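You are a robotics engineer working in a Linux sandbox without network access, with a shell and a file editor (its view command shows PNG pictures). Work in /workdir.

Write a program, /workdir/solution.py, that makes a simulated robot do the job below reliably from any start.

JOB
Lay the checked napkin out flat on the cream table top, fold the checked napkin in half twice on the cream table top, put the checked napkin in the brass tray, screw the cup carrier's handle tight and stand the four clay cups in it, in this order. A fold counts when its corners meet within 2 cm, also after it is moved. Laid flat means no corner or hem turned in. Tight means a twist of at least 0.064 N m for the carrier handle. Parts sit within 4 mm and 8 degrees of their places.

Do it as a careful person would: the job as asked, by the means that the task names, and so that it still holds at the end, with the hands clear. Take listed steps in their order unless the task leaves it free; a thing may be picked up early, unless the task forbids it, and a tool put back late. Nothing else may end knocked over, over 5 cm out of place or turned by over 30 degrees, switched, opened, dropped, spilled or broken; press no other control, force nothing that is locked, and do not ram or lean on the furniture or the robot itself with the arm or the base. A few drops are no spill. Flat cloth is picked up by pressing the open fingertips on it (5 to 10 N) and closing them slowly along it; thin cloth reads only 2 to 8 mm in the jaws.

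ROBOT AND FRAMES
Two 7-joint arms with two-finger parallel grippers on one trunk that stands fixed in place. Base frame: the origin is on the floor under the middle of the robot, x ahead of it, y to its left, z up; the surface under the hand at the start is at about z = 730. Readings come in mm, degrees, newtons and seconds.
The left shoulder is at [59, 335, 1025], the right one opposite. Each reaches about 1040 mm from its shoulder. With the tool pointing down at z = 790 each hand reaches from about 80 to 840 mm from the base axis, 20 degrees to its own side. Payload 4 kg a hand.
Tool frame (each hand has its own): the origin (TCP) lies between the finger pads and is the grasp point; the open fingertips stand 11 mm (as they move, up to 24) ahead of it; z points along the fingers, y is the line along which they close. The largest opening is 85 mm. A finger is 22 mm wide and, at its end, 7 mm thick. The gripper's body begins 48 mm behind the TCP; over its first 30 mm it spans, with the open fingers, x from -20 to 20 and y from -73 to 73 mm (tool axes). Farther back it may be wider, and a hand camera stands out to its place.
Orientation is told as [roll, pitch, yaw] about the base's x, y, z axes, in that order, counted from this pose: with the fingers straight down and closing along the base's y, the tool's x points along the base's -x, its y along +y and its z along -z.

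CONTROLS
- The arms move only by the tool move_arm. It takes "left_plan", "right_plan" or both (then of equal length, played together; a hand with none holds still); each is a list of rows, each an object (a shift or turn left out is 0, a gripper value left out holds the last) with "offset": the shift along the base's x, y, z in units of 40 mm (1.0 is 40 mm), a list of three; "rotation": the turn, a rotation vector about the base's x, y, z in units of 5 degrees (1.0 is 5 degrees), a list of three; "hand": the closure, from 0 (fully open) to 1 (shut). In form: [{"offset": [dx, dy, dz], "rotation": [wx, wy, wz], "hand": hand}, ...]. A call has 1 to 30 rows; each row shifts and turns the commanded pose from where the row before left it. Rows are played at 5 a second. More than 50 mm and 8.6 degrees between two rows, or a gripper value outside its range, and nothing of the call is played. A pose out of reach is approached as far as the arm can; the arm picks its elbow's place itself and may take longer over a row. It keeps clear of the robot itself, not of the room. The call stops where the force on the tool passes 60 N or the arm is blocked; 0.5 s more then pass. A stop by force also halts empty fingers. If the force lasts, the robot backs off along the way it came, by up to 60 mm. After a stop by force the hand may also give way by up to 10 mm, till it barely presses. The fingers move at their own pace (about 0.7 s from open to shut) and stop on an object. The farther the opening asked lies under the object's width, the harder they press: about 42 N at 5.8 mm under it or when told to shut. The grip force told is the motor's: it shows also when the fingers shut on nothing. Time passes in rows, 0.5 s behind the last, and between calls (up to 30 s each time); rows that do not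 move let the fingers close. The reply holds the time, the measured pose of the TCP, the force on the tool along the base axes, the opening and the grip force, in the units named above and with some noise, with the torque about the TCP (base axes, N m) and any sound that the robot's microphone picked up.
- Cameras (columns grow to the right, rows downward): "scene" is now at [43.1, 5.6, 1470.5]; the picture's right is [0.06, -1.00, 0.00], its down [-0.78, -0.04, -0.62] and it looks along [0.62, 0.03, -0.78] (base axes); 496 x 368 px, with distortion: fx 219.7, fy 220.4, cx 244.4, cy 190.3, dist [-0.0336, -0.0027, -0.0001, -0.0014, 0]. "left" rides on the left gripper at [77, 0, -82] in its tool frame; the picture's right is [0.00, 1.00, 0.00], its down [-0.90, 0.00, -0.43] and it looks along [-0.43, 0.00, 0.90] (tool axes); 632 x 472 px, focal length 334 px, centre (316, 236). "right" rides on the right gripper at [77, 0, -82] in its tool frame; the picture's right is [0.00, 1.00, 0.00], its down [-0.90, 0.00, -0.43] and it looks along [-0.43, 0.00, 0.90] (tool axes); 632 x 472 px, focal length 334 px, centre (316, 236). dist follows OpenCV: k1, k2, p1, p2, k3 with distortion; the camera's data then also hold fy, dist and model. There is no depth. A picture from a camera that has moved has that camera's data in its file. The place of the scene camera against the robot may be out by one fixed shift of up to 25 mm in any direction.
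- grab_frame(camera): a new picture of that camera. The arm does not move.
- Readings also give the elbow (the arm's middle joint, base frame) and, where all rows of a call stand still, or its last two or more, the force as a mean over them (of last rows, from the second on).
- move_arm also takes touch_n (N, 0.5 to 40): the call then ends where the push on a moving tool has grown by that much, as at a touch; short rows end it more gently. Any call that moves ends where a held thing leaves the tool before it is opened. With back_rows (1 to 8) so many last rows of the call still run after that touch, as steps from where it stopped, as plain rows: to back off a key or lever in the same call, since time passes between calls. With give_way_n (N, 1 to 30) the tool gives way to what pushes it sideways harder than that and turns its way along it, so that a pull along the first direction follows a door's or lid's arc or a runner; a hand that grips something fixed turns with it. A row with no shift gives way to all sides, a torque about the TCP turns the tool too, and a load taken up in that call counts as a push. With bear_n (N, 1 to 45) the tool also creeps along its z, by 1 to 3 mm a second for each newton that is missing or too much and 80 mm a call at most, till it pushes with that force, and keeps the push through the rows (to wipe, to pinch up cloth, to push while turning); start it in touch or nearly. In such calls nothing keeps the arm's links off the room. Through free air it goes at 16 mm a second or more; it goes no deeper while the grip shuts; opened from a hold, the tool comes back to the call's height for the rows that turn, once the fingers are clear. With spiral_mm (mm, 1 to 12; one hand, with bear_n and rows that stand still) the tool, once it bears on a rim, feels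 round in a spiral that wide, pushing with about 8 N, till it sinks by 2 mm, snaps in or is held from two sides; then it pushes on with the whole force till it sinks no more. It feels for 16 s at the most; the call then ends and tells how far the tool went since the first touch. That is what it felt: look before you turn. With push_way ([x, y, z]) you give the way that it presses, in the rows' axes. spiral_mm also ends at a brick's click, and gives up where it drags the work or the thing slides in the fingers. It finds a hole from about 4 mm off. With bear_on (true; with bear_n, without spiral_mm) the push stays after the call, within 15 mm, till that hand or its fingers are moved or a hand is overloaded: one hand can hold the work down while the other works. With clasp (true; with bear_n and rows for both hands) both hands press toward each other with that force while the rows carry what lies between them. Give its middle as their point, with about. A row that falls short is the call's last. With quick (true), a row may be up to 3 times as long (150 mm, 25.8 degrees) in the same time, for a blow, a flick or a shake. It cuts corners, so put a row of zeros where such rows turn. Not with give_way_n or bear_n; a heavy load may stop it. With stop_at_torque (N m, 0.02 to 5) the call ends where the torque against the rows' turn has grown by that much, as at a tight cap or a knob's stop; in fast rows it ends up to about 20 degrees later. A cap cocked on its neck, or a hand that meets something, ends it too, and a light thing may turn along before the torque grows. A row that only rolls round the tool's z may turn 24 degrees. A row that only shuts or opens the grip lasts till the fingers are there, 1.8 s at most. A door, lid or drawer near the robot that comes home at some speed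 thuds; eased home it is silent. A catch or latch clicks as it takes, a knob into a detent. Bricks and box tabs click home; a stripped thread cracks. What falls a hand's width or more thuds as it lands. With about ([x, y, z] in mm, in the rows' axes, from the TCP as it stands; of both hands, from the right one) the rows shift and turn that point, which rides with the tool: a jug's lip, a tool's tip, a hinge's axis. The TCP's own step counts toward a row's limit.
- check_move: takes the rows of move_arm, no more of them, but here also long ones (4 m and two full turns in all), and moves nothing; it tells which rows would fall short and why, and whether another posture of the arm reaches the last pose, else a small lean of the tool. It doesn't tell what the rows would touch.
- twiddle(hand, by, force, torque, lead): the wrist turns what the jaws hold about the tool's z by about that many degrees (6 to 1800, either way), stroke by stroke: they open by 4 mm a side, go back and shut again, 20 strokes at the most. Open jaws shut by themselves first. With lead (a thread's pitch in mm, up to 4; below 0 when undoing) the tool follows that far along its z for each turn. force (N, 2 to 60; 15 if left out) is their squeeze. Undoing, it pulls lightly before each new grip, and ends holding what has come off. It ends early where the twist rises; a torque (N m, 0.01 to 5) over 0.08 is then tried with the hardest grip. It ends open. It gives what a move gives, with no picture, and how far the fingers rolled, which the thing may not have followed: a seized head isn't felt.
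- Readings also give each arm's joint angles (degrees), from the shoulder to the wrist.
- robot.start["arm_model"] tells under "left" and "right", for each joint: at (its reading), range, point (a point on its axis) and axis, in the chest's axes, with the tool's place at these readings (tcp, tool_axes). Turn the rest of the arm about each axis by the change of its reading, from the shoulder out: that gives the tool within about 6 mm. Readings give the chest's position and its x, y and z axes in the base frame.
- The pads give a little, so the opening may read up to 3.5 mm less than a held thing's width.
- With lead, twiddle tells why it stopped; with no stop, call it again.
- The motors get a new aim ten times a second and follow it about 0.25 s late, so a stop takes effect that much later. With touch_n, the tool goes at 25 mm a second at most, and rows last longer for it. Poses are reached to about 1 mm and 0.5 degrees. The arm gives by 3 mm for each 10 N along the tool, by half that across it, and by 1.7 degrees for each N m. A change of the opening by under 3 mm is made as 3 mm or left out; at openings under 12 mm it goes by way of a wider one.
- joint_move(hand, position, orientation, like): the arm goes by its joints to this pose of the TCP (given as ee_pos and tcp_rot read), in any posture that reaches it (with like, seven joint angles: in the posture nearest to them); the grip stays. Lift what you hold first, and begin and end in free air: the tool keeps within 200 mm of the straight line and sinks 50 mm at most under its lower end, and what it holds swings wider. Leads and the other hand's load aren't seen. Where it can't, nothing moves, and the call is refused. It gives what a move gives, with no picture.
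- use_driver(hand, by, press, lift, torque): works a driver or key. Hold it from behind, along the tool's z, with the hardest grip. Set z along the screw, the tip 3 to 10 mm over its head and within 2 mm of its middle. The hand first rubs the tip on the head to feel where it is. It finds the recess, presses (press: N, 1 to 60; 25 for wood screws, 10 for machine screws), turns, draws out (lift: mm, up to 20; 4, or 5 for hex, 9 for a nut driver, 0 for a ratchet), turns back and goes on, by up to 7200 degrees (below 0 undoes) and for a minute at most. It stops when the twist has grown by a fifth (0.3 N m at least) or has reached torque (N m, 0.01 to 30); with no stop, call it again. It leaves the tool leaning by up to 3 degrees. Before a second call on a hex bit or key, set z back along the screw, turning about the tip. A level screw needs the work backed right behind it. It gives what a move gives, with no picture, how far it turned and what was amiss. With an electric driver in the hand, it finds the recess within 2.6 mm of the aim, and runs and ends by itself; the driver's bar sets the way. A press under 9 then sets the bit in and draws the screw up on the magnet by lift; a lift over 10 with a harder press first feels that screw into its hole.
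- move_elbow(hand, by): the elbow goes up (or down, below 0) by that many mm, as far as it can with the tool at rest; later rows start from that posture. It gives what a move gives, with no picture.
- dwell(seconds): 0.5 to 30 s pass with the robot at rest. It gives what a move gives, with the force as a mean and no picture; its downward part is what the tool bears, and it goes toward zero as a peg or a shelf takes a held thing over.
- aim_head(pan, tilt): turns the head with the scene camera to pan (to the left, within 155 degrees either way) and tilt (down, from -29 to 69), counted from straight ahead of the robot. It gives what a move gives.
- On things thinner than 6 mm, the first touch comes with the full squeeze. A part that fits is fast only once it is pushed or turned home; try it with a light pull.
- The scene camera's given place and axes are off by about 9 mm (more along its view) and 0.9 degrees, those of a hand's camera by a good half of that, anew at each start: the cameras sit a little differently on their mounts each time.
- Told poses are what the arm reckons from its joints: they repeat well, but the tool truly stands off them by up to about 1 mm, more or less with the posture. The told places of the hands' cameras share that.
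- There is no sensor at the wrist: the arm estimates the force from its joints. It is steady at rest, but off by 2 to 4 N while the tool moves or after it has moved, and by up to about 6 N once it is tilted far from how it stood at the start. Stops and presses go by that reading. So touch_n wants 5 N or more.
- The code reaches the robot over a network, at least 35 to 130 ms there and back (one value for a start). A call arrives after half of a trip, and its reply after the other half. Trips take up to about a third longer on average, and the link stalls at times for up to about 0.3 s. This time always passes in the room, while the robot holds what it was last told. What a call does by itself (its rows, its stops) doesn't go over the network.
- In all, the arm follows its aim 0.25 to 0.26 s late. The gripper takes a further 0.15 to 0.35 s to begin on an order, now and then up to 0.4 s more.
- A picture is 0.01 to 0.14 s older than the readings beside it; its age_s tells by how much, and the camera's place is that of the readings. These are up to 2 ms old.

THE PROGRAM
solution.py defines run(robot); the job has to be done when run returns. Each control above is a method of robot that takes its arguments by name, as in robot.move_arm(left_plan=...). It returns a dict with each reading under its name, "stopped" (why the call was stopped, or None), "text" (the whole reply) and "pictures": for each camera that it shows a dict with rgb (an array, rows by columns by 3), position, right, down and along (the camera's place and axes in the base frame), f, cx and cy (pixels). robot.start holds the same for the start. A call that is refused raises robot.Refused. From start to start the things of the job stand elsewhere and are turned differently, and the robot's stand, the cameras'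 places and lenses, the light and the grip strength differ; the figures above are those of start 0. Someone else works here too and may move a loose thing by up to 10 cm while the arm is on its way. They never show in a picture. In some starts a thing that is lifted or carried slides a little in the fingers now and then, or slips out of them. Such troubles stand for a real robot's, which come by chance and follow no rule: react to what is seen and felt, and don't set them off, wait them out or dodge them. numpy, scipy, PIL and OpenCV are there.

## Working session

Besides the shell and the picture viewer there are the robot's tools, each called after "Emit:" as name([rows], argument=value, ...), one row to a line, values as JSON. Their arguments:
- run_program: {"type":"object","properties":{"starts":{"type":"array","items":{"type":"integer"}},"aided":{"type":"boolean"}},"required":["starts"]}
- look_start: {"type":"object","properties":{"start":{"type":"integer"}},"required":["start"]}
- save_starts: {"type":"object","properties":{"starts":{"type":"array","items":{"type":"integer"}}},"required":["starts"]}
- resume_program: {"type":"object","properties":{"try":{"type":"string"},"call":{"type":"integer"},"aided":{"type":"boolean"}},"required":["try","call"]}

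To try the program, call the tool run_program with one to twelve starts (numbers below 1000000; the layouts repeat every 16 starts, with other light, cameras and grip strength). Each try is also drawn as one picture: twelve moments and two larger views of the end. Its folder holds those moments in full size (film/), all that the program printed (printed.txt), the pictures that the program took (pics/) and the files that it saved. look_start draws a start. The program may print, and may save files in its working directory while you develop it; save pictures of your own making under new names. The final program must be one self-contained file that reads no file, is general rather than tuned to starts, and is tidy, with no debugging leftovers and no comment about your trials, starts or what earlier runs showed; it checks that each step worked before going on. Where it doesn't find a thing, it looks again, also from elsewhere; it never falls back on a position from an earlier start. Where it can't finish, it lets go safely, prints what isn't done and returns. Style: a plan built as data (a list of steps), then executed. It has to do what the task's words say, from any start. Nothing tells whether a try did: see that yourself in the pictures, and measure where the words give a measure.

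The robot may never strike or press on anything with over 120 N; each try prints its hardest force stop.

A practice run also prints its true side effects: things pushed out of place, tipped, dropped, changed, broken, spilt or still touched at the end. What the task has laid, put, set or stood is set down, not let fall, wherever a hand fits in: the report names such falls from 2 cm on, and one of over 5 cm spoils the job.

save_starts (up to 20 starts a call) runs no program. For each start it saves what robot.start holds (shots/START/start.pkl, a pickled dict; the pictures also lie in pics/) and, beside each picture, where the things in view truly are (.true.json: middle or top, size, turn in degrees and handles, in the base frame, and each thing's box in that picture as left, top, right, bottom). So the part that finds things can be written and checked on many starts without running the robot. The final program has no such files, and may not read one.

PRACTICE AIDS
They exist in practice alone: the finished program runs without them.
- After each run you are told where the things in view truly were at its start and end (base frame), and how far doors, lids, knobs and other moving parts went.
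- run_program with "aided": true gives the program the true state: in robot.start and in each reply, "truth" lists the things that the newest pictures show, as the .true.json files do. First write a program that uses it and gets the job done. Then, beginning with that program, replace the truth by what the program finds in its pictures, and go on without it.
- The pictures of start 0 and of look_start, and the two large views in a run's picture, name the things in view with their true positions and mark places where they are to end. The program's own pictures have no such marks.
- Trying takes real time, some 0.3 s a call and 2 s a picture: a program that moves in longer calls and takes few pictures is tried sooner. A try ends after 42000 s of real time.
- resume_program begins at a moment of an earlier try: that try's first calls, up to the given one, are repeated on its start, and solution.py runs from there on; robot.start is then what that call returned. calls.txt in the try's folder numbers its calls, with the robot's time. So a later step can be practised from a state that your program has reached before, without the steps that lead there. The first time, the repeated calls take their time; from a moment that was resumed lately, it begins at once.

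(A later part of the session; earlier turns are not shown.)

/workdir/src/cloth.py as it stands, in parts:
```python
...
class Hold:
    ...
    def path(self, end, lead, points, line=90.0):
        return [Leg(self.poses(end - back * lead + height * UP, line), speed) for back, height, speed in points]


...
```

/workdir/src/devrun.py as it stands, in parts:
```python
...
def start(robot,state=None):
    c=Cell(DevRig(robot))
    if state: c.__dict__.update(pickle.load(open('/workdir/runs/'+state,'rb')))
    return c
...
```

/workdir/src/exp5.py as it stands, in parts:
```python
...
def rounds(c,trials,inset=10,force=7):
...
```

```bash
cd /workdir; cat > solution.py <<'E'
import sys; sys.path.insert(0,'/workdir/src')
from exp5 import *
def run(robot):
    c=start(robot,'047_start1/states/040.pkl')
    rounds(c,[(0,34,4.2,4.2),(-50.3,18,4.2,4.2),(50.3,36,4.2,4.2),(-100.5,20,4.2,4.2),(100.5,22,4.2,4.2),(-25.1,50,4.2,4.2),(25.1,32,4.2,4.2),
              (75.4,27,0,0),(75.4,27,8.4,8.4),(75.4,34,4.2,4.2),(0,34,4.2,4.2)])
E
```

```text
(no output)
```

Emit:
resume_program(try="047_start1", call=40, aided=true)

```text
start 1: the program ran to its end; ended at 229 s after 111 calls; force stops 0; side effects: none; picture: runs/076_start1/film.png
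truly, at the start (base frame, mm): checked napkin middle [676.0, -50.0, 746.0], its own corners [[720.0, 58.0, 738.0], [650.0, -24.0, 730.0], [648.0, -169.0, 757.0], [760.0, -65.0, 732.0]], 19% lying open; cream table top top [670.0, 10.0, 730.0], turned -90.0 degrees; tea tray top [555.0, -289.0, 734.0], turned -81.0 degrees; cup carrier middle [465.0, 384.0, 753.0], turned 96.0 degrees; clay tea cup middle [615.0, 265.0, 762.0], turned -154.0 degrees; clay tea cup middle [611.0, 405.0, 762.0], turned 141.0 degrees; clay tea cup middle [710.0, 442.0, 762.0], turned -91.0 degrees; clay tea cup middle [715.0, 275.0, 762.0], turned -89.0 degrees; carrier handle middle [674.0, 161.0, 793.0], turned -57.0 degrees; brass tray middle [555.0, -289.0, 741.0], turned -81.0 degrees
truly, at the end (base frame, mm): checked napkin middle [548.0, -99.0, 733.0], its own corners [[683.0, 82.0, 734.0], [388.0, 48.0, 733.0], [413.0, -277.0, 733.0], [703.0, -250.0, 733.0]], 87% lying open; cream table top top [670.0, 10.0, 730.0], turned -90.0 degrees; tea tray top [854.0, -335.0, 734.0], turned -90.0 degrees; cup carrier middle [465.0, 384.0, 753.0], turned 96.0 degrees; clay tea cup middle [615.0, 265.0, 762.0], turned -154.0 degrees; clay tea cup middle [611.0, 405.0, 762.0], turned 141.0 degrees; clay tea cup middle [710.0, 442.0, 762.0], turned -91.0 degrees; clay tea cup middle [715.0, 275.0, 762.0], turned -89.0 degrees; carrier handle middle [674.0, 161.0, 793.0], turned -57.0 degrees; brass tray middle [854.0, -335.0, 741.0], turned -90.0 degrees; carrier leaflet middle [863.0, 215.0, 863.0], turned -88.0 degrees
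truly, parts that move: microwave turntable turns from 0 (shut) to 90 (open) degrees: 0 at the start, 0 to 0 on the way, 0 at the end; microwave door turns from 0 (shut) to 100 (open) degrees: 0 at the start, 0 to 0 on the way, 0 at the end
[4,9] u0 op34 aim[3.5,3.5] 9.5:7.2,10,7/1.6,34,9 L [-11,13] R [-14,13] rt101
[14,19] u-50.3 op18 aim[3.2,3.9] 21.4:3.5,4,6/1.6,34,7 L [-2,5] R [0,4] rt270
[24,29] u50.3 op36 aim[3.0,3.7] 33.3:7.7,6,9/6.7,13,11 L [-13,7] R [-13,1] rt447
[34,39] u-100.5 op20 aim[3.4,3.6] 45.7:1.9,5,5/1.6,34,6 L [-1,8] R [0,10] rt615
[44,49] u100.5 op22 aim[5.2,3.8] 55.0:1.6,34,8/1.6,33,7 L [-10,-1] R [-7,1] rt739
[54,59] u-25.1 op50 aim[4.1,3.2] 68.9:4.8,10,10/7.2,16,13 L [-16,20] R [-12,23] rt884
[64,69] u25.1 op32 aim[3.6,4.7] 77.6:1.9,34,7/6.1,34,9 L [-19,0] R [-7,-1] rt943
[74,79] u75.4 op27 aim[-0.3,-0.2] 89.4:1.6,34,7/1.9,7,6 L [-13,0] R [-5,0] rt1047
[84,89] u75.4 op27 aim[8.3,8.4] 1.1:6.4,17,9/1.6,34,8 L [-11,0] R [-5,0] rt1160
[94,99] u75.4 op34 aim[3.7,4.0] 14.4:7.7,7,7/2.4,5,9 L [-9,0] R [-14,0] rt1253
[104,109] u0 op34 aim[3.6,3.2] 26.3:6.7,4,10/1.9,34,8 L [-5,8] R [0,14] rt1340
```

```bash
cd /workdir; cat runs/076*/printed.txt | cut -c1-200
```

```text
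[4,9] u0 op34 aim[3.5,3.5] 9.5:7.2,10,7/1.6,34,9 L [-11,13] R [-14,13] rt101
[14,19] u-50.3 op18 aim[3.2,3.9] 21.4:3.5,4,6/1.6,34,7 L [-2,5] R [0,4] rt270
[24,29] u50.3 op36 aim[3.0,3.7] 33.3:7.7,6,9/6.7,13,11 L [-13,7] R [-13,1] rt447
[34,39] u-100.5 op20 aim[3.4,3.6] 45.7:1.9,5,5/1.6,34,6 L [-1,8] R [0,10] rt615
[44,49] u100.5 op22 aim[5.2,3.8] 55.0:1.6,34,8/1.6,33,7 L [-10,-1] R [-7,1] rt739
[54,59] u-25.1 op50 aim[4.1,3.2] 68.9:4.8,10,10/7.2,16,13 L [-16,20] R [-12,23] rt884
[64,69] u25.1 op32 aim[3.6,4.7] 77.6:1.9,34,7/6.1,34,9 L [-19,0] R [-7,-1] rt943
[74,79] u75.4 op27 aim[-0.3,-0.2] 89.4:1.6,34,7/1.9,7,6 L [-13,0] R [-5,0] rt1047
[84,89] u75.4 op27 aim[8.3,8.4] 1.1:6.4,17,9/1.6,34,8 L [-11,0] R [-5,0] rt1160
[94,99] u75.4 op34 aim[3.7,4.0] 14.4:7.7,7,7/2.4,5,9 L [-9,0] R [-14,0] rt1253
[104,109] u0 op34 aim[3.6,3.2] 26.3:6.7,4,10/1.9,34,8 L [-5,8] R [0,14] rt1340
```

```bash
cd /workdir; wc -l src/*.py src/header.txt; cat src/cloth.py
```

```text
   289 src/carrier.py
   154 src/cell.py
   323 src/cloth.py
    76 src/dev.py
    39 src/dev2.py
    33 src/devcar.py
    41 src/devjob.py
    46 src/devrun.py
    17 src/exp.py
    15 src/exp2.py
     8 src/exp3.py
    55 src/exp4.py
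    17 src/exp5.py
   443 src/find.py
    81 src/job.py
   251 src/motion.py
   113 src/sight.py
    14 src/header.txt
  2015 total
from cell import *

# --- The napkin ---
CORNER_OPENING, HEM_SPAN, BUNDLE_SPAN, TAUT_DIAGONAL = 30.0, 295.0, 330.0, 462.0
FOLD_OPENING = 38.0
PRESS_CREEP = 1.5       # a hand that presses on the table gives way outward
PINCH_FORCE, SMOOTH_FORCE, FIRM_GRIP = 7.0, 4.0, 24.0
LEAST_CLOTH, STIFF_RIDGE, MOST_CLOTH = 0.5, 5.0, 16.0
AWAY, TOWARD = 1, -1
# Ways to lay a hem: where it ends (x from the table's middle), and the path as (mm before the end, height, speed).
HEM_LAYS = {AWAY: (35, [(380, 350, 240), (380, 170, 200), (120, 60, 200), (0, 5, 140)]),
            TOWARD: (-277, [(430, 350, 240), (430, 325, 100), (260, 250, 200), (60, 60, 200), (0, 4, 120)])}


@dataclass(frozen=True)
class Hold:
    """Two hands on one cloth: how far apart they are, and their yaws counted from the line right to left."""
    span: float
    yaws: tuple

    def poses(self, middle, line=90.0, width=None):
        return {side: reachable(side, Pose(middle + sign * self.span / 2 * heading(line), line + yaw, width=width))
                for side, sign, yaw in zip((LEFT, RIGHT), (1, -1), self.yaws)}

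    def path(self, end, lead, points, line=90.0):
        return [Leg(self.poses(end - back * lead + height * UP, line), speed) for back, height, speed in points]


def both(rows):
    return {"left_plan": rows, "right_plan": rows}


def lane(cell):
    """The y of the napkin's middle at which it keeps clear of what stands on the left."""
    limits = [cell.table[1] - 115, cell.handle[1] - 255, cell.carrier[0][1] - 310] + [cup[1] - 230 for cup in cell.cups]
    return max(min(limits), cell.table[1] - 220)


def see_napkin(cell, near=None, height=490):
    """Finds the napkin, at first looking from that high over the point or over the napkin's lane."""
    def whole(look):
        napkin = find_napkin(look, cell.table, near[2] + 2)
        return napkin if napkin and napkin.whole else None

    near = at_height([cell.table[0] - 100, lane(cell)], TABLE_Z) if near is None else near
    cell.napkin = cell.search("the napkin", whole, RIGHT, near, height, {LEFT: cell.resting(LEFT)})
    cell.note_standing(cell.last_look)
    return cell.napkin


def press_on(cell, poses, force, height=3.0, aim=None):
    """Presses these hands' fingertips on the napkin, if it still lies where it was seen last. If there is
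    an aim, each hand first looks from close by, and aim(side, look) tells where its fingertips go."""
    def over(mm):
        return {side: pose.but(tip=at_height(pose.tip, TABLE_Z + mm)) for side, pose in poses.items()}

    rig, before = cell.rig, cell.last_look
    cell.travel({side: reachable(side, pose) for side, pose in over(60).items()})
    for side in (RIGHT, LEFT) if aim else (RIGHT,):
        if has_moved("red", before, cell.look(side), over(1)[side].tip):
            raise Trouble("the napkin has been moved")
        if aim:
            poses = {**poses, side: poses[side].but(tip=aim(side, cell.last_look))}
    rig.reach(Leg(over(20), speed=140), Leg(over(height), speed=140))
    rig.call("move_arm", bear_n=force, **both([{}] * 4))
    return poses


def pinch(cell, poses, height=3.0, aim=None):
    poses = press_on(cell, poses, PINCH_FORCE, height, aim)
    cell.rig.call("move_arm", **both([{"hand": 1.0}]))
    firm_up(cell.rig)
    if not holds(cell.rig):
        raise Trouble("the napkin is not in both hands")
    return poses


def firm_up(rig):
    """Jaws that stopped on the cloth before it gave way hold it weakly, so they ease off and shut again."""
    for _ in range(2):
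        weak = [side for side in (LEFT, RIGHT) if has_cloth(rig, side) and rig.reading[f"{side}_grasp_force"] < FIRM_GRIP]
        if weak:
            rig.call("move_arm", **{f"{side}_plan": [{"hand": closure(rig.width(side) + 3.5)}, {"hand": 1.0}] for side in weak})


def has_cloth(rig, side):
    return LEAST_CLOTH < rig.width(side) < MOST_CLOTH


def holds(rig):
    return has_cloth(rig, LEFT) and has_cloth(rig, RIGHT)


def corner_grips(cell, side, corner, turn, opening=CORNER_OPENING):
    """The poses to pinch the corner if the hand is to turn by that much afterwards, each after its worth."""
    grips = []
    for flip, slant, lean in product((0, 180), (0, 25, -25), (0, 12, -12, 24, -24)):
        yaw = azimuth(corner.inward) + flip + slant
        with suppress(Trouble):
            pose = Pose(corner.tip + (opening / 2 + 2) * corner.inward, yaw, lean * heading(yaw), opening)
            pose = reachable(side, pose, heading(yaw))
            roll = (yaw - arm_azimuth(side, pose)) % 360
            room = min(cell.clearance(pose, opening), 12)
            if room > 2 and 15 < roll < 345 and 30 < roll + turn < 330:
                grips.append(((room - 12) / 6 - abs(slant) / 100 - abs(lean) / 100 - abs(roll + turn - 180) / 600, pose))
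    return grips


def choose_corners(cell, napkin, last_lead, shunned, opening):
    """The poses to pinch the two corners that look most like the ends of a hem, and the way to lay that hem."""
    choices = []
    for left, right in permutations(napkin.corners(), 2):
        turn = wrap(90 - azimuth(left.tip - right.tip))
        outward = (left.tip + right.tip) / 2 - napkin.middle
        lead = AWAY if outward @ np.cross(left.tip - right.tip, UP) > 0 else TOWARD
        worth = pair_score(left, right) + (0.7 * (lead != last_lead) if napkin.spread < 0.85
                                           else 0.5 * (lead == AWAY) + 2 * (abs(turn) < 45))
        worth -= 0.7 * sum(apart(corner.tip, spot) < 40 for corner in (left, right) for spot in shunned) ** 2
        if apart(left.tip, right.tip) > 170 and abs(turn) < 100:
            choices.append((worth, left, right, lead, turn))
    best, chosen = -np.inf, None
    for worth, left, right, lead, turn in sorted(choices, key=lambda choice: -choice[0]):
        if worth < best:
            break
        for first, second in product(corner_grips(cell, LEFT, left, turn, opening),
                                     corner_grips(cell, RIGHT, right, turn, opening)):
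            poses = {LEFT: first[1], RIGHT: second[1]}
            if worth + first[0] + second[0] > best and hands_apart(poses) > 30:
                best, chosen = worth + first[0] + second[0], (poses, lead)
    if not chosen:
        raise Trouble("no two corners of the napkin can be taken")
    return chosen


def lay_hem(cell, poses, lead):
    """Lifts the pinched corners, draws the cloth taut between them and lays it down behind them."""
    rig = cell.rig
    between = poses[LEFT].tip - poses[RIGHT].tip
    hold = Hold(np.linalg.norm(between) - 15, tuple(poses[side].yaw - azimuth(between) for side in (LEFT, RIGHT)))
    x, points = HEM_LAYS[lead]
    end = at_height([cell.table[0] + x, lane(cell)], TABLE_Z)
    lifted = at_height([cell.table[0] - 170, lane(cell)], TABLE_Z + 340)
    middle = poses[RIGHT].tip + between / 2
    rig.reach(Leg(hold.poses(middle + [-20, -25, 150], azimuth(between)), speed=200), Leg(hold.poses(lifted)))
    if hold.span < HEM_SPAN - 15:
        wide = replace(hold, span=BUNDLE_SPAN if cell.napkin.spread < 0.3 else HEM_SPAN)
        taut = rig.move(Leg(wide.poses(lifted), speed=18), touch_n=5)
        hold = replace(hold, span=apart(rig.pose(LEFT).tip, rig.pose(RIGHT).tip) - 8) if taut else wide
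    elif hold.span < HEM_SPAN + 15:
        hold = replace(hold, span=HEM_SPAN)
    if not holds(rig):
        raise Trouble("the napkin has slipped out of a hand")
    rig.reach(*hold.path(end, lead * heading(0), points))
    rig.call("move_arm", bear_n=SMOOTH_FORCE, **{
        f"{side}_plan": [{}, {}, {"offset": [0, sign * 7 / 40, 0], "hand": closure(CORNER_OPENING)}, {}, {}]
        for side, sign in ((LEFT, 1), (RIGHT, -1))})
    rig.reach(Leg({side: rig.pose(side).shifted(50 * UP) for side in (LEFT, RIGHT)}))


def is_open(napkin):
    """Whether no more than wrinkles are left."""
    return napkin.spread > 0.9 and side_lengths(napkin.quadrangle()).min() > NAPKIN_SIDE - 26 and napkin.blunt().max() < 11


def is_flat(napkin):
    return (napkin.spread > 0.935 and side_lengths(napkin.quadrangle()).min() > NAPKIN_SIDE - 19
            and napkin.blunt().max() < 9)


def smooth(cell):
    """Strokes the corners of the napkin's shorter diagonal outward, till it is flat and square."""
    rig = cell.rig
    for _ in range(4):
        corners = cell.napkin.four_corners()
        diagonals = [apart(corners[index].tip, corners[index + 2].tip) for index in (0, 1)]
        ends = dict(zip((RIGHT, LEFT), corners[np.argmin(diagonals)::2]))
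        grips = {side: corner_grips(cell, side, corner, 0) for side, corner in ends.items()}
        if not is_open(cell.napkin) or not all(grips.values()) or (is_flat(cell.napkin) and np.ptp(diagonals) < 4):
            return
        press_on(cell, {side: max(grips[side], key=lambda grip: grip[0])[1].shifted(12 * ends[side].inward)
                        for side in ends}, SMOOTH_FORCE)
        stroke = 3 + 0.42 * (max(*diagonals, TAUT_DIAGONAL) - min(diagonals))
        rig.call("move_arm", bear_n=SMOOTH_FORCE, **{
            f"{side}_plan": [{"offset": (-stroke * corner.inward / 40).tolist()}, {}] for side, corner in ends.items()})
        rig.reach(Leg({side: rig.pose(side).shifted(50 * UP) for side in ends}))
        see_napkin(cell)


def put_down(cell, side):
    """Lets go with the other hand, and lays out what hangs from this one."""
    rig, other = cell.rig, RIGHT if side == LEFT else LEFT
    if rig.pose(side).tip[2] > TABLE_Z + 40:
        spot = at_height([cell.table[0], lane(cell) + (100 if side == LEFT else -60)], TABLE_Z + 10)
        rig.move(Leg({other: rig.pose(other).but(width=30)}, rows=4))
        rig.move(Leg({other: cell.resting(other), side: reachable(side, Pose(spot + [-250, 0, 250], 180))}),
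                 Leg({side: reachable(side, Pose(spot, 180))}, speed=180))


def drop_hold(cell):
    """Lets go of the napkin, low over the table."""
    for side in (LEFT, RIGHT):
        if has_cloth(cell.rig, side):
            put_down(cell, side)
    cell.rig.move(Leg({side: cell.rig.pose(side).but(width=32) for side in (LEFT, RIGHT)}, rows=4))


def lay_flat(cell, lays=8):
    """Lays one hem after the other and smooths the napkin till it is flat. Spots where laying did not
    help are shunned, and after a miss the jaws take in more cloth."""
    lead, shunned, opening = TOWARD, [], CORNER_OPENING
    see_napkin(cell)
    smooth(cell)
    for _ in range(lays):
        before = cell.napkin
        if is_flat(before):
            return
        poses, way = choose_corners(cell, before, lead, shunned, opening)
        try:
            pinch(cell, poses)
            lay_hem(cell, poses, way)
            lead, shunned, opening = way, [cell.rig.pose(side).tip for side in poses], CORNER_OPENING
        except Trouble as trouble:
            print(f"Taking the napkin again: {trouble}.")
            shunned += [pose.tip for side, pose in poses.items() if not has_cloth(cell.rig, side)]
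            opening = FOLD_OPENING
            drop_hold(cell)
        shunned = shunned if see_napkin(cell).spread < before.spread + 0.1 else []
        smooth(cell)
    if not is_flat(cell.napkin):
        raise Trouble("the napkin does not lie flat")


def drape(cell, yaws, end, lead, line, hang, drag, nudge):
    """Lifts the pinched line of the cloth till both sides hang, and lays it at the end with them trailing."""
    rig = cell.rig
    left, right = rig.pose(LEFT).tip, rig.pose(RIGHT).tip
    hold = Hold(apart(left, right) - 1, yaws)
    rig.reach(Leg(hold.poses(at_height((left + right) / 2, TABLE_Z + 160), azimuth(left - right)), speed=200))
    if not holds(rig):
        raise Trouble("the napkin has slipped out of a hand")
    points = [(hang + drag, hang + 30, 240), (hang + drag, hang, 100), (0.75 * hang, 0.72 * hang, 200), (45, 30, 200), (0, 7, 110)]
    rig.reach(*hold.path(end, lead, points, line), Leg(hold.poses(end + 7 * UP, line, 22), rows=2),
              Leg(hold.poses(end + 7 * UP, line), rows=2), *hold.path(end, lead, [(-nudge, 8, 50), (-nudge - 3, 60, 240)], line))


def pinch_middle(cell, yaws, allowances, insets):
    """Pinches the line that halves the cloth between its near and far edge: left and right by the allowances
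    beyond it, and by the insets inside the edges."""
    def aim(side, look):
        index, outward = (0, across) if side == LEFT else (1, -across)
        edge, along = find_edge(look, ends[index], outward)
        stripe = edge - beyond * ahead
        middle = to_stripe(look, stripe - 15 * outward, ahead, 9)
        if cell.folds and side == RIGHT:
            middle = (to_stripe(look, stripe - 28 * outward, ahead, 9) + to_stripe(look, stripe - 5 * outward, along, 3)) / 2
        return edge + (middle + allowances[index] - PRESS_CREEP) * ahead - insets[index] * outward

    corners = cell.napkin.quadrangle()
    beyond = wider_margin(cell.last_look, corners) * STRIPE_OFF_MIDDLE
    ends = [cloth_middle(cell.last_look, corners, inset) for inset in (17, -17)]
    across = unit(ends[0] - ends[1])
    ahead = np.cross(across, UP)
    hold = Hold(apart(*ends) + 2 * 17 - sum(insets), yaws)
    pinch(cell, hold.poses((ends[0] + ends[1] + (insets[1] - insets[0]) * across) / 2, azimuth(across), FOLD_OPENING), aim=aim)


def is_folded(napkin, folds):
    """Whether the outline is that of the napkin after so many folds."""
    sides = side_lengths(napkin.box())[:2] - np.array([2 / folds, 1]) * NAPKIN_SIDE / 2
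    return np.abs(sides).max() < 20 and napkin.spread > 0.85 / 2 ** folds


def check_fold(cell, folds, near, height):
    if not is_folded(see_napkin(cell, near, height), folds):
        raise Trouble("its edges do not meet")
    cell.folds = folds


def fold_first(cell):
    """Lifts the middle line, turns it to point ahead and lays the doubled napkin toward the left,
    with a narrow margin of the lower layer left bare."""
    pinch_middle(cell, (180, 180), (8.4, 9.2), (9, 9))
    end = at_height([cell.table[0] - 123, lane(cell) + 105], TABLE_Z)
    drape(cell, (180, 180), end, heading(90), 0, 165, 70, 18)
    check_fold(cell, 1, end - [0, 83, 0], 490)


def fold_second(cell):
    """Lifts the strip's middle, by the crease and by both layers' hems, and lays it down away from the robot."""
    pinch_middle(cell, (180, 0), (0, 0.5), (9, 16))
    if cell.rig.width(RIGHT) > STIFF_RIDGE:
        cell.rig.call("move_arm", bear_n=SMOOTH_FORCE, **both([{}, {"hand": closure(FOLD_OPENING)}, {}]))
        raise Trouble("a stiff ridge keeps the jaws off the lower layer")
    end = at_height([cell.table[0] - 60, lane(cell) + 70], TABLE_Z)
    drape(cell, (180, 0), end, heading(0), 90, 165, 70, 0)
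    check_fold(cell, 2, end - [83, 0, 0], 340)


def fetch_tray(cell):
    """Draws the tray up to where both hands reach over it."""
    slide_tray(cell, cell.tray[0], lambda tray: (at_height([630, lane(cell) - 165], TABLE_Z), 0.0))


def put_in_tray(cell):
    """Carries the folded napkin by its crease."""
    _, right, left, _ = see_napkin(cell, cell.napkin.middle, 340).quadrangle()
    across = unit(left - right)
    hold, line = Hold(apart(left, right) - 28, (180, 0)), azimuth(across)
    poses = hold.poses((left + right) / 2 + across + 4 * heading(line + 90), line, 30)
    pinch(cell, {side: reachable(side, pose.but(lean=16 * heading(line + 90)), heading(line))
                 for side, pose in poses.items()}, 6)
    middle, yaw = cell.tray
    drape(cell, hold.yaws, middle + 70 * heading(yaw) + TRAY_FLOOR * UP, heading(yaw), yaw + 90, 160, 70, 10)
    check_fold(cell, 2, middle + TRAY_FLOOR * UP, 340)
    cell.folded_away = True


def napkin_needs(cell):
    """The action that the napkin calls for as it lies now."""
    if cell.folds and is_folded(see_napkin(cell), cell.folds):
        return fold_second if cell.folds == 1 else fetch_tray
    cell.folds = 0
    return park_tray
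```

```bash
cd /workdir; cat src/job.py src/header.txt src/devjob.py; cat src/motion.py
```

```text
from carrier import *
from cloth import *

# --- The job ---


def let_go(cell):
    """Sets down what is still held, opens the hands and lifts them off the table."""
    rig = cell.rig
    if cell.table is None:
        return
    for side in (LEFT, RIGHT):
        with suppress(Trouble):
            if has_cloth(rig, side) and not cell.folded_away:
                put_down(cell, side)
            pose = rig.pose(side)
            if rig.reading[f"{side}_grasp_force"] > 3 and rig.width(side) > MOST_CLOTH:
                rig.move(Leg({side: pose.but(tip=at_height(pose.tip, TABLE_Z))}, speed=25), touch_n=5)
    with suppress(Trouble):
        free = {side: rig.pose(side).but(width=min(max(rig.width(side) + 12, 28), OPEN)) for side in (LEFT, RIGHT)}
        rig.move(Leg(free), Leg(free, rows=3), Leg({side: reachable(side, pose.but(
            tip=at_height(pose.tip, max(pose.tip[2], CLEAR_Z + 50)))) for side, pose in free.items()}))
    for side in (LEFT, RIGHT):
        if abs(rig.reading[f"{side}_joint angles"][2]) > 50 or rig.reading[f"{side}_joint angles"][5] < 0:
            with suppress(Trouble):
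                rig.swing(side, cell.resting(side))


def clear_hands(cell):
    cell.travel({side: cell.resting(side) for side in (LEFT, RIGHT)})


@dataclass(frozen=True)
class Step:
    """The action raises Trouble unless it finds its aim reached. After that, `resume` tells
    with which action to go on; without one, the same action is tried again."""
    aim: str
    action: callable
    tries: int = 4
    resume: callable = None


PLAN = [
    Step("find how the hand cameras sit", calibrate),
    Step("find the table and the things on it", survey),
    Step("make room for the napkin", park_tray),
    Step("lay the napkin out flat", lay_flat, 3),
    Step("fold the napkin in half", fold_first, 4, napkin_needs),
    Step("fold the napkin in half again", fold_second, 4, napkin_needs),
    Step("draw the tray up", fetch_tray),
    Step("put the napkin in the tray", put_in_tray, 4, napkin_needs),
    Step("slide the tray back to its place", return_tray),
    Step("make room round the carrier", draw_carrier),
    Step("stand the handle on the carrier's stud", set_handle, 6),
    Step("screw the handle tight", tighten, 4, lambda cell: set_handle),
    Step("stand the four cups in the carrier", stand_cups, 10),
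    Step("take the hands clear", clear_hands),
]


def execute(cell, plan):
    actions = [step.action for step in plan]
    failures, index, resume = [0] * len(plan), 0, None
    while index < len(plan):
        try:
            index, resume = actions.index(resume(cell)) if resume else index, None
            plan[index].action(cell)
            index += 1
        except (Trouble, ValueError, cv2.error) as trouble:
            print(f"Could not {plan[index].aim}: {trouble}.")
            let_go(cell)
            failures[index] += 1
            resume = plan[index].resume
            if failures[index] == plan[index].tries:
                print("Not done: " + "; ".join(step.aim for step in plan[index:-1]) + ".")
                return
    print("The job is done.")


def run(robot):
    execute(Cell(Rig(robot)), PLAN)
"""Folds the napkin into the tray, screws the carrier's handle on and stands the four cups in the carrier.

All places come from the hand cameras. The napkin is laid flat hem by hem with both hands, and folded by
lifting its middle line and laying it down with both halves trailing. PLAN, at the end, lists the steps.
"""
from contextlib import suppress
from dataclasses import dataclass, replace
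from itertools import permutations, product

import cv2
import numpy as np
from scipy.ndimage import gaussian_filter1d, minimum_filter1d
from scipy.optimize import least_squares, linear_sum_assignment
from scipy.spatial.transform import Rotation
"""Runs the plan with logging (aided)."""
from devcar import *
import job
def nap_after(n,c,*a,**k):
    d=c.rig; t=d.truth.get('checked napkin',[None])[0]; save(c)
    o=f"[{d.n}] nap {n.spread:.2f} s{r0(side_lengths(n.quadrangle()))} b{r0(n.blunt())}"
    if n.spread>.85: q=[x.tip for x in n.four_corners()]; o+=f" tips {apart(q[0],q[2]):.0f}/{apart(q[1],q[3]):.0f}"
    if t:
        k=np.array(t['own_corners']); D=lambda i,j:round(np.linalg.norm(k[i]-k[j])); g=sorted(D(i,j) for i,j in combinations(range(4),2))
        if g[-1]<70: o+=f" | GAP {g[-1]} {[[i]+r0(k[i]-[*k.mean(0)[:2],730]) for i in np.argsort(k[:,2]).tolist()]}"
        elif g[1]<40:
            f=sorted(range(4),key=lambda i:-k[i,0]); up=lambda p:sorted(p,key=lambda i:k[i,2]); up=lambda p:sorted(p,key=lambda i:i in(0,3)); a,b=up(f[:2]),up(f[2:])
            o+=f" | top-bot far{a}{r0(k[a[1]]-k[a[0]])} near{b}{r0(k[b[1]]-k[b[0]])} len {D(a[0],b[0])}/{D(a[1],b[1])}"
        elif t['lies_open']>.9: o+=f" | {t['lies_open']} diag {D(0,2)}/{D(1,3)} {r0(k-c.table)}"
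        else: o+=f" | {t['lies_open']}"
    log(o)
import devrun
devrun.NAP=nap_after
def ts(look,point,way,band=12.0):
    v=find.to_stripe(look,point,way,band)
    if band in (3,9): log(f'   band{band} {v:.1f}',)
    return v
cloth.to_stripe=ts
def logged(f):
    def g(c):
        f(c); save(c); log(f"[{c.rig.n}] t={c.rig.reading['time_s']:.0f} rt={time.time()-c.rig.t0:.0f} done {f.__name__}") if f.__name__ in LOUD else None
    return g
LOUD={'survey','lay_flat','fold_second','put_in_tray','set_handle','tighten','stand_cups'}
def go(c,first='calibrate',last='clear_hands',skip=()):
    names=[s.action.__name__ for s in job.PLAN]
    plan=[replace(s,tries=1 if s.action.__name__=='lay_flat' else min(s.tries,2) if 'fold' in s.aim else s.tries) for s in job.PLAN[:names.index(last)+1] if s.action.__name__ not in skip]
    job.lay_flat.__defaults__=(6,)
    W={s.action:logged(s.action) for s in plan}; begun=[False]
    def gate(f):
        def g(c):
            begun[0]|=f.__name__==first
            if begun[0]: W[f](c)
        return g
    G={f:gate(f) for f in W}
    job.execute(c,[replace(s,action=G[s.action],resume=s.resume and (lambda c,r=s.resume:G[r(c)])) for s in plan])
    log('elbow room',round(c.wall()-c.rig.maxelbow))
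from contextlib import suppress
from dataclasses import dataclass, replace
from itertools import combinations, permutations, product

import numpy as np
from scipy.spatial.transform import Rotation

# --- Robot geometry (mm, degrees) ---
LEFT, RIGHT = "left", "right"
SHOULDER = {LEFT: np.array([60.0, 335.0, 1025.0]), RIGHT: np.array([60.0, -335.0, 1025.0])}
UPPER_ARM, FOREARM, WRIST_TO_TIP = 421.0, 314.4, 333.0
TCP_TO_TIP = 23.5                       # with the jaws nearly shut
CAMERA = np.array([77.0, 0.0, -105.5])  # from the fingertips, tool axes
TOOL_DOWN = np.diag([-1.0, 1.0, -1.0])
UP = np.array([0.0, 0.0, 1.0])
OPEN, SHUT = 85.0, 0.0
ROWS_PER_S, ROWS_PER_CALL = 5.0, 30


class Trouble(Exception):
    """A step did not work out."""


def unit(v):
    v = np.asarray(v, float)
    return v / max(np.linalg.norm(v), 1e-9)


def heading(degrees):
    """Level unit vector with that azimuth."""
    return np.array([np.cos(np.radians(degrees)), np.sin(np.radians(degrees)), 0.0])


def azimuth(v):
    return float(np.degrees(np.arctan2(v[1], v[0])))


def wrap(degrees, period=360.0):
    return (degrees + period / 2) % period - period / 2


def at_height(p, z):
    return np.array([p[0], p[1], z], float)


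def apart(p, q):
    """Level distance of two points."""
    return float(np.hypot(p[0] - q[0], p[1] - q[1]))


def closure(width):
    return float(np.interp(width, [0, 9.5, 16.8, 33.8, 42.3, 85.1], [1, 0.9, 0.8, 0.6, 0.5, 0]))


@dataclass(frozen=True)
class Pose:
    """A hand's place: the point between the shut fingertips, the yaw, and the lean
    (a level vector in degrees, toward where the fingers point). The jaws close across
    the yaw's heading; the hand camera sits on the side opposite to that heading."""
    tip: np.ndarray
    yaw: float
    lean: np.ndarray = (0.0, 0.0, 0.0)
    width: float = None

    def axes(self):
        tilt = Rotation.from_rotvec([self.lean[1], -self.lean[0], 0], degrees=True)
        return (tilt * Rotation.from_euler("z", self.yaw, degrees=True)).as_matrix() @ TOOL_DOWN

    def tcp(self):
        return np.asarray(self.tip, float) - TCP_TO_TIP * self.axes()[:, 2]

    def but(self, **changes):
        return replace(self, **changes)

    def shifted(self, by):
        return replace(self, tip=np.asarray(self.tip, float) + by)


def hand_blocks(width):
    """The hand as blocks, from the fingers up, each given by its eight corners from the fingertips (tool axes)."""
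    half, end = width / 2, np.interp(width, [35, 60, OPEN], [0, -4, -12])
    finger = [((-11, 11), (half, half + 11), (end - 38, end)),
              ((-14, 14), (half, half + 24), (end - 62, end - 30)),
              ((-19, 19), (half / 2, 63 + width / 8), (-115, end - 60))]
    spans = [(x, sign * np.array(y), z) for x, y, z in finger for sign in (1, -1)]
    body = [((-x, x), (-y, y), (-380, -101)) for x, y in ((39, 17), (30, 30), (17, 41))]
    spans += [((-20, 20), (-30, 30), (-115, -71)), *body, ((-44, 44), (-44, 44), (-380, -170)),
              ((-58, -33), (-17, 17), (-145, -101)), ((62, 100), (-14, 14), (-135, -97))]
    return np.array([list(product(*span)) for span in spans], float)


def hand_corners(pose, width):
    return hand_blocks(width) @ pose.axes().T + pose.tip


def hand_distance(pose, width, points):
    """How near the hand comes to the points."""
    blocks = hand_blocks(width)
    local = ((points - pose.tip) @ pose.axes())[:, None]
    return float(np.linalg.norm(np.clip(local, blocks.min(1), blocks.max(1)) - local, axis=2).min())


def hands_apart(poses):
    """How near two hands, with their jaws half open, come to each other."""
    corners = hand_corners(poses[RIGHT], OPEN / 2)
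    return hand_distance(poses[LEFT], OPEN / 2, np.linspace(corners[:, ::2], corners[:, 1::2], 8).reshape(-1, 3))


def arm_azimuth(side, pose):
    """Azimuth of the wrist from its shoulder."""
    return azimuth(pose.tip - WRIST_TO_TIP * pose.axes()[:, 2] - SHOULDER[side])


def posture(side, pose):
    """Rough joint angles for the pose with the elbow straight up; None if out of reach or if the wrist would flip."""
    along = pose.axes()[:, 2]
    arm = pose.tip - WRIST_TO_TIP * along - SHOULDER[side]
    span = np.linalg.norm(arm)
    if not 250 < span < 714:
        return None
    bend = np.degrees(np.arccos((span ** 2 - UPPER_ARM ** 2 - FOREARM ** 2) / (2 * UPPER_ARM * FOREARM)))
    lift = np.degrees(np.arccos(arm[2] / span) - np.arcsin(FOREARM * np.sin(np.radians(bend)) / span))
    slope = np.radians(lift + bend)
    forearm = np.sin(slope) * heading(azimuth(arm)) + np.cos(slope) * UP
    cock = np.degrees(np.arccos(forearm @ along))
    if cock > 108 or np.arctan2(along @ heading(azimuth(arm)), along[2]) % (2 * np.pi) < slope + 0.2:
        return None
    mirror = -1 if side == LEFT else 1
    roll = wrap(pose.yaw - azimuth(arm) - 180)
    return [float(q) for q in (mirror * azimuth(arm), lift, 0, bend, 0, cock, mirror * roll)]


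def reachable(side, pose, toward=None):
    """The pose, leaning outward or inward (or along `toward`) as much as the reach asks for."""
    way = heading(azimuth(pose.tip - SHOULDER[side])) if toward is None else toward
    for extra in sorted(np.arange(-45, 46, 1.5), key=abs):
        leaning = pose.but(lean=np.asarray(pose.lean) + extra * way)
        if posture(side, leaning):
            return leaning
    raise Trouble(f"{np.round(pose.tip).tolist()} is out of the {side} hand's reach")


@dataclass
class Leg:
    """One straight stretch for one hand or both."""
    goals: dict
    speed: float = 240.0
    rows: int = 1


class Rig:
    """Moves the arms and keeps the newest readings."""

    def __init__(self, robot):
        self.robot = robot
        self.reading = robot.start

    def call(self, control, **arguments):
        try:
            reply = getattr(self.robot, control)(**arguments)
        except self.robot.Refused as refusal:
            raise Trouble(f"{control} was refused: {refusal}") from refusal
        if "left_ee_pos" in reply:
            self.reading = reply
        return reply

    def width(self, side):
        return self.reading[f"{side}_width"]

    def pose(self, side):
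        """The measured pose, its yaw counted through the last joint's range."""
        turn = Rotation.from_euler("xyz", self.reading[f"{side}_tcp_rot"], degrees=True)
        along = turn.apply(-UP)
        lean = unit(at_height(along, 0)) * np.degrees(np.arccos(np.clip(-along[2], -1, 1)))
        upright = Rotation.from_rotvec([-lean[1], lean[0], 0], degrees=True) * turn
        pose = Pose(np.array(self.reading[f"{side}_ee_pos"]) + TCP_TO_TIP * along,
                    azimuth(upright.apply([1, 0, 0])), lean)
        roll = self.reading[f"{side}_joint angles"][6] * (-1 if side == LEFT else 1)
        wound = arm_azimuth(side, pose) + 180 + roll
        return pose.but(yaw=wound + wrap(pose.yaw - wound))

    def rows(self, legs):
        """The rows of move_arm that lead through these legs."""
        now = {side: self.pose(side) for leg in legs for side in leg.goals}
        plans = {side: [] for side in now}
        widths = {side: self.width(side) for side in now}
        for leg in legs:
            goals, count = dict(now), leg.rows
            for side, goal in leg.goals.items():
                middle = arm_azimuth(side, goal) + 180
                goal = goals[side] = goal.but(yaw=middle + wrap(goal.yaw - middle))
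                tilt = np.linalg.norm(np.subtract(goal.lean, now[side].lean))
                way = np.linalg.norm(goal.tip - now[side].tip) + TCP_TO_TIP * np.radians(tilt)
                roll = abs(goal.yaw - now[side].yaw)
                slant = np.radians(max(np.linalg.norm(goal.lean), np.linalg.norm(now[side].lean)))
                turn = np.sqrt(roll ** 2 + tilt ** 2 + 2 * roll * tilt * np.sin(slant / 2))
                count = max(count, way * ROWS_PER_S / leg.speed, turn / 8.4)
            count = int(np.ceil(count))
            for side, start in now.items():
                goal, last = goals[side], start
                for share in np.arange(1, count + 1) / count:
                    here = Pose(start.tip + share * (goal.tip - start.tip),
                                start.yaw + share * (goal.yaw - start.yaw),
                                start.lean + share * np.subtract(goal.lean, start.lean))
                    turn = Rotation.from_matrix(here.axes() @ last.axes().T).as_rotvec(degrees=True)
                    row = {"offset": ((here.tcp() - last.tcp()) / 40).tolist(),
                           "rotation": (turn / 5).tolist()}
                    if goal.width is not None:
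                        row["hand"] = closure(widths[side] + share * (goal.width - widths[side]))
                    plans[side].append(row)
                    last = here
                if goal.width is not None:
                    widths[side] = goal.width
                now[side] = last
        return plans

    def move(self, *legs, **options):
        """Plays the legs; returns why the arms were stopped, or None."""
        plans = self.rows(legs)
        for first in range(0, len(next(iter(plans.values()))), ROWS_PER_CALL):
            part = {f"{side}_plan": rows[first:first + ROWS_PER_CALL] for side, rows in plans.items()}
            stopped = self.call("move_arm", **part, **options)["stopped"]
            if stopped:
                return stopped
        return None

    def reach(self, *legs):
        """Plays the legs, which have to go through to their end."""
        stopped = self.move(*legs)
        if stopped:
            raise Trouble(f"the arm was stopped: {stopped}")
        for side, goal in legs[-1].goals.items():
            if np.linalg.norm(self.pose(side).tip - goal.tip) > 12:
                raise Trouble(f"the {side} hand fell short of {np.round(goal.tip).tolist()}")

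    def swing(self, side, pose):
        """Takes a free hand to the pose by its joints, ending with the elbow up."""
        turn = Rotation.from_matrix(pose.axes() @ TOOL_DOWN).as_euler("xyz", degrees=True)
        return self.call("joint_move", hand=side, position=pose.tcp().tolist(),
                         orientation=turn.tolist(), like=posture(side, pose))["stopped"]


def looking(side, target, height, yaw=180.0):
    """The pose with the camera that high over the target and the fingers out of the way."""
    for tilt in range(13, 45, 3):
        pose = Pose(np.zeros(3), yaw, -tilt * heading(yaw), OPEN)
        sight = pose.axes() @ [-np.sin(np.radians(13)), 0, np.cos(np.radians(13))]
        pose = pose.but(tip=np.asarray(target) - height * sight - pose.axes() @ CAMERA)
        if posture(side, pose):
            return pose
    return reachable(side, pose)
```

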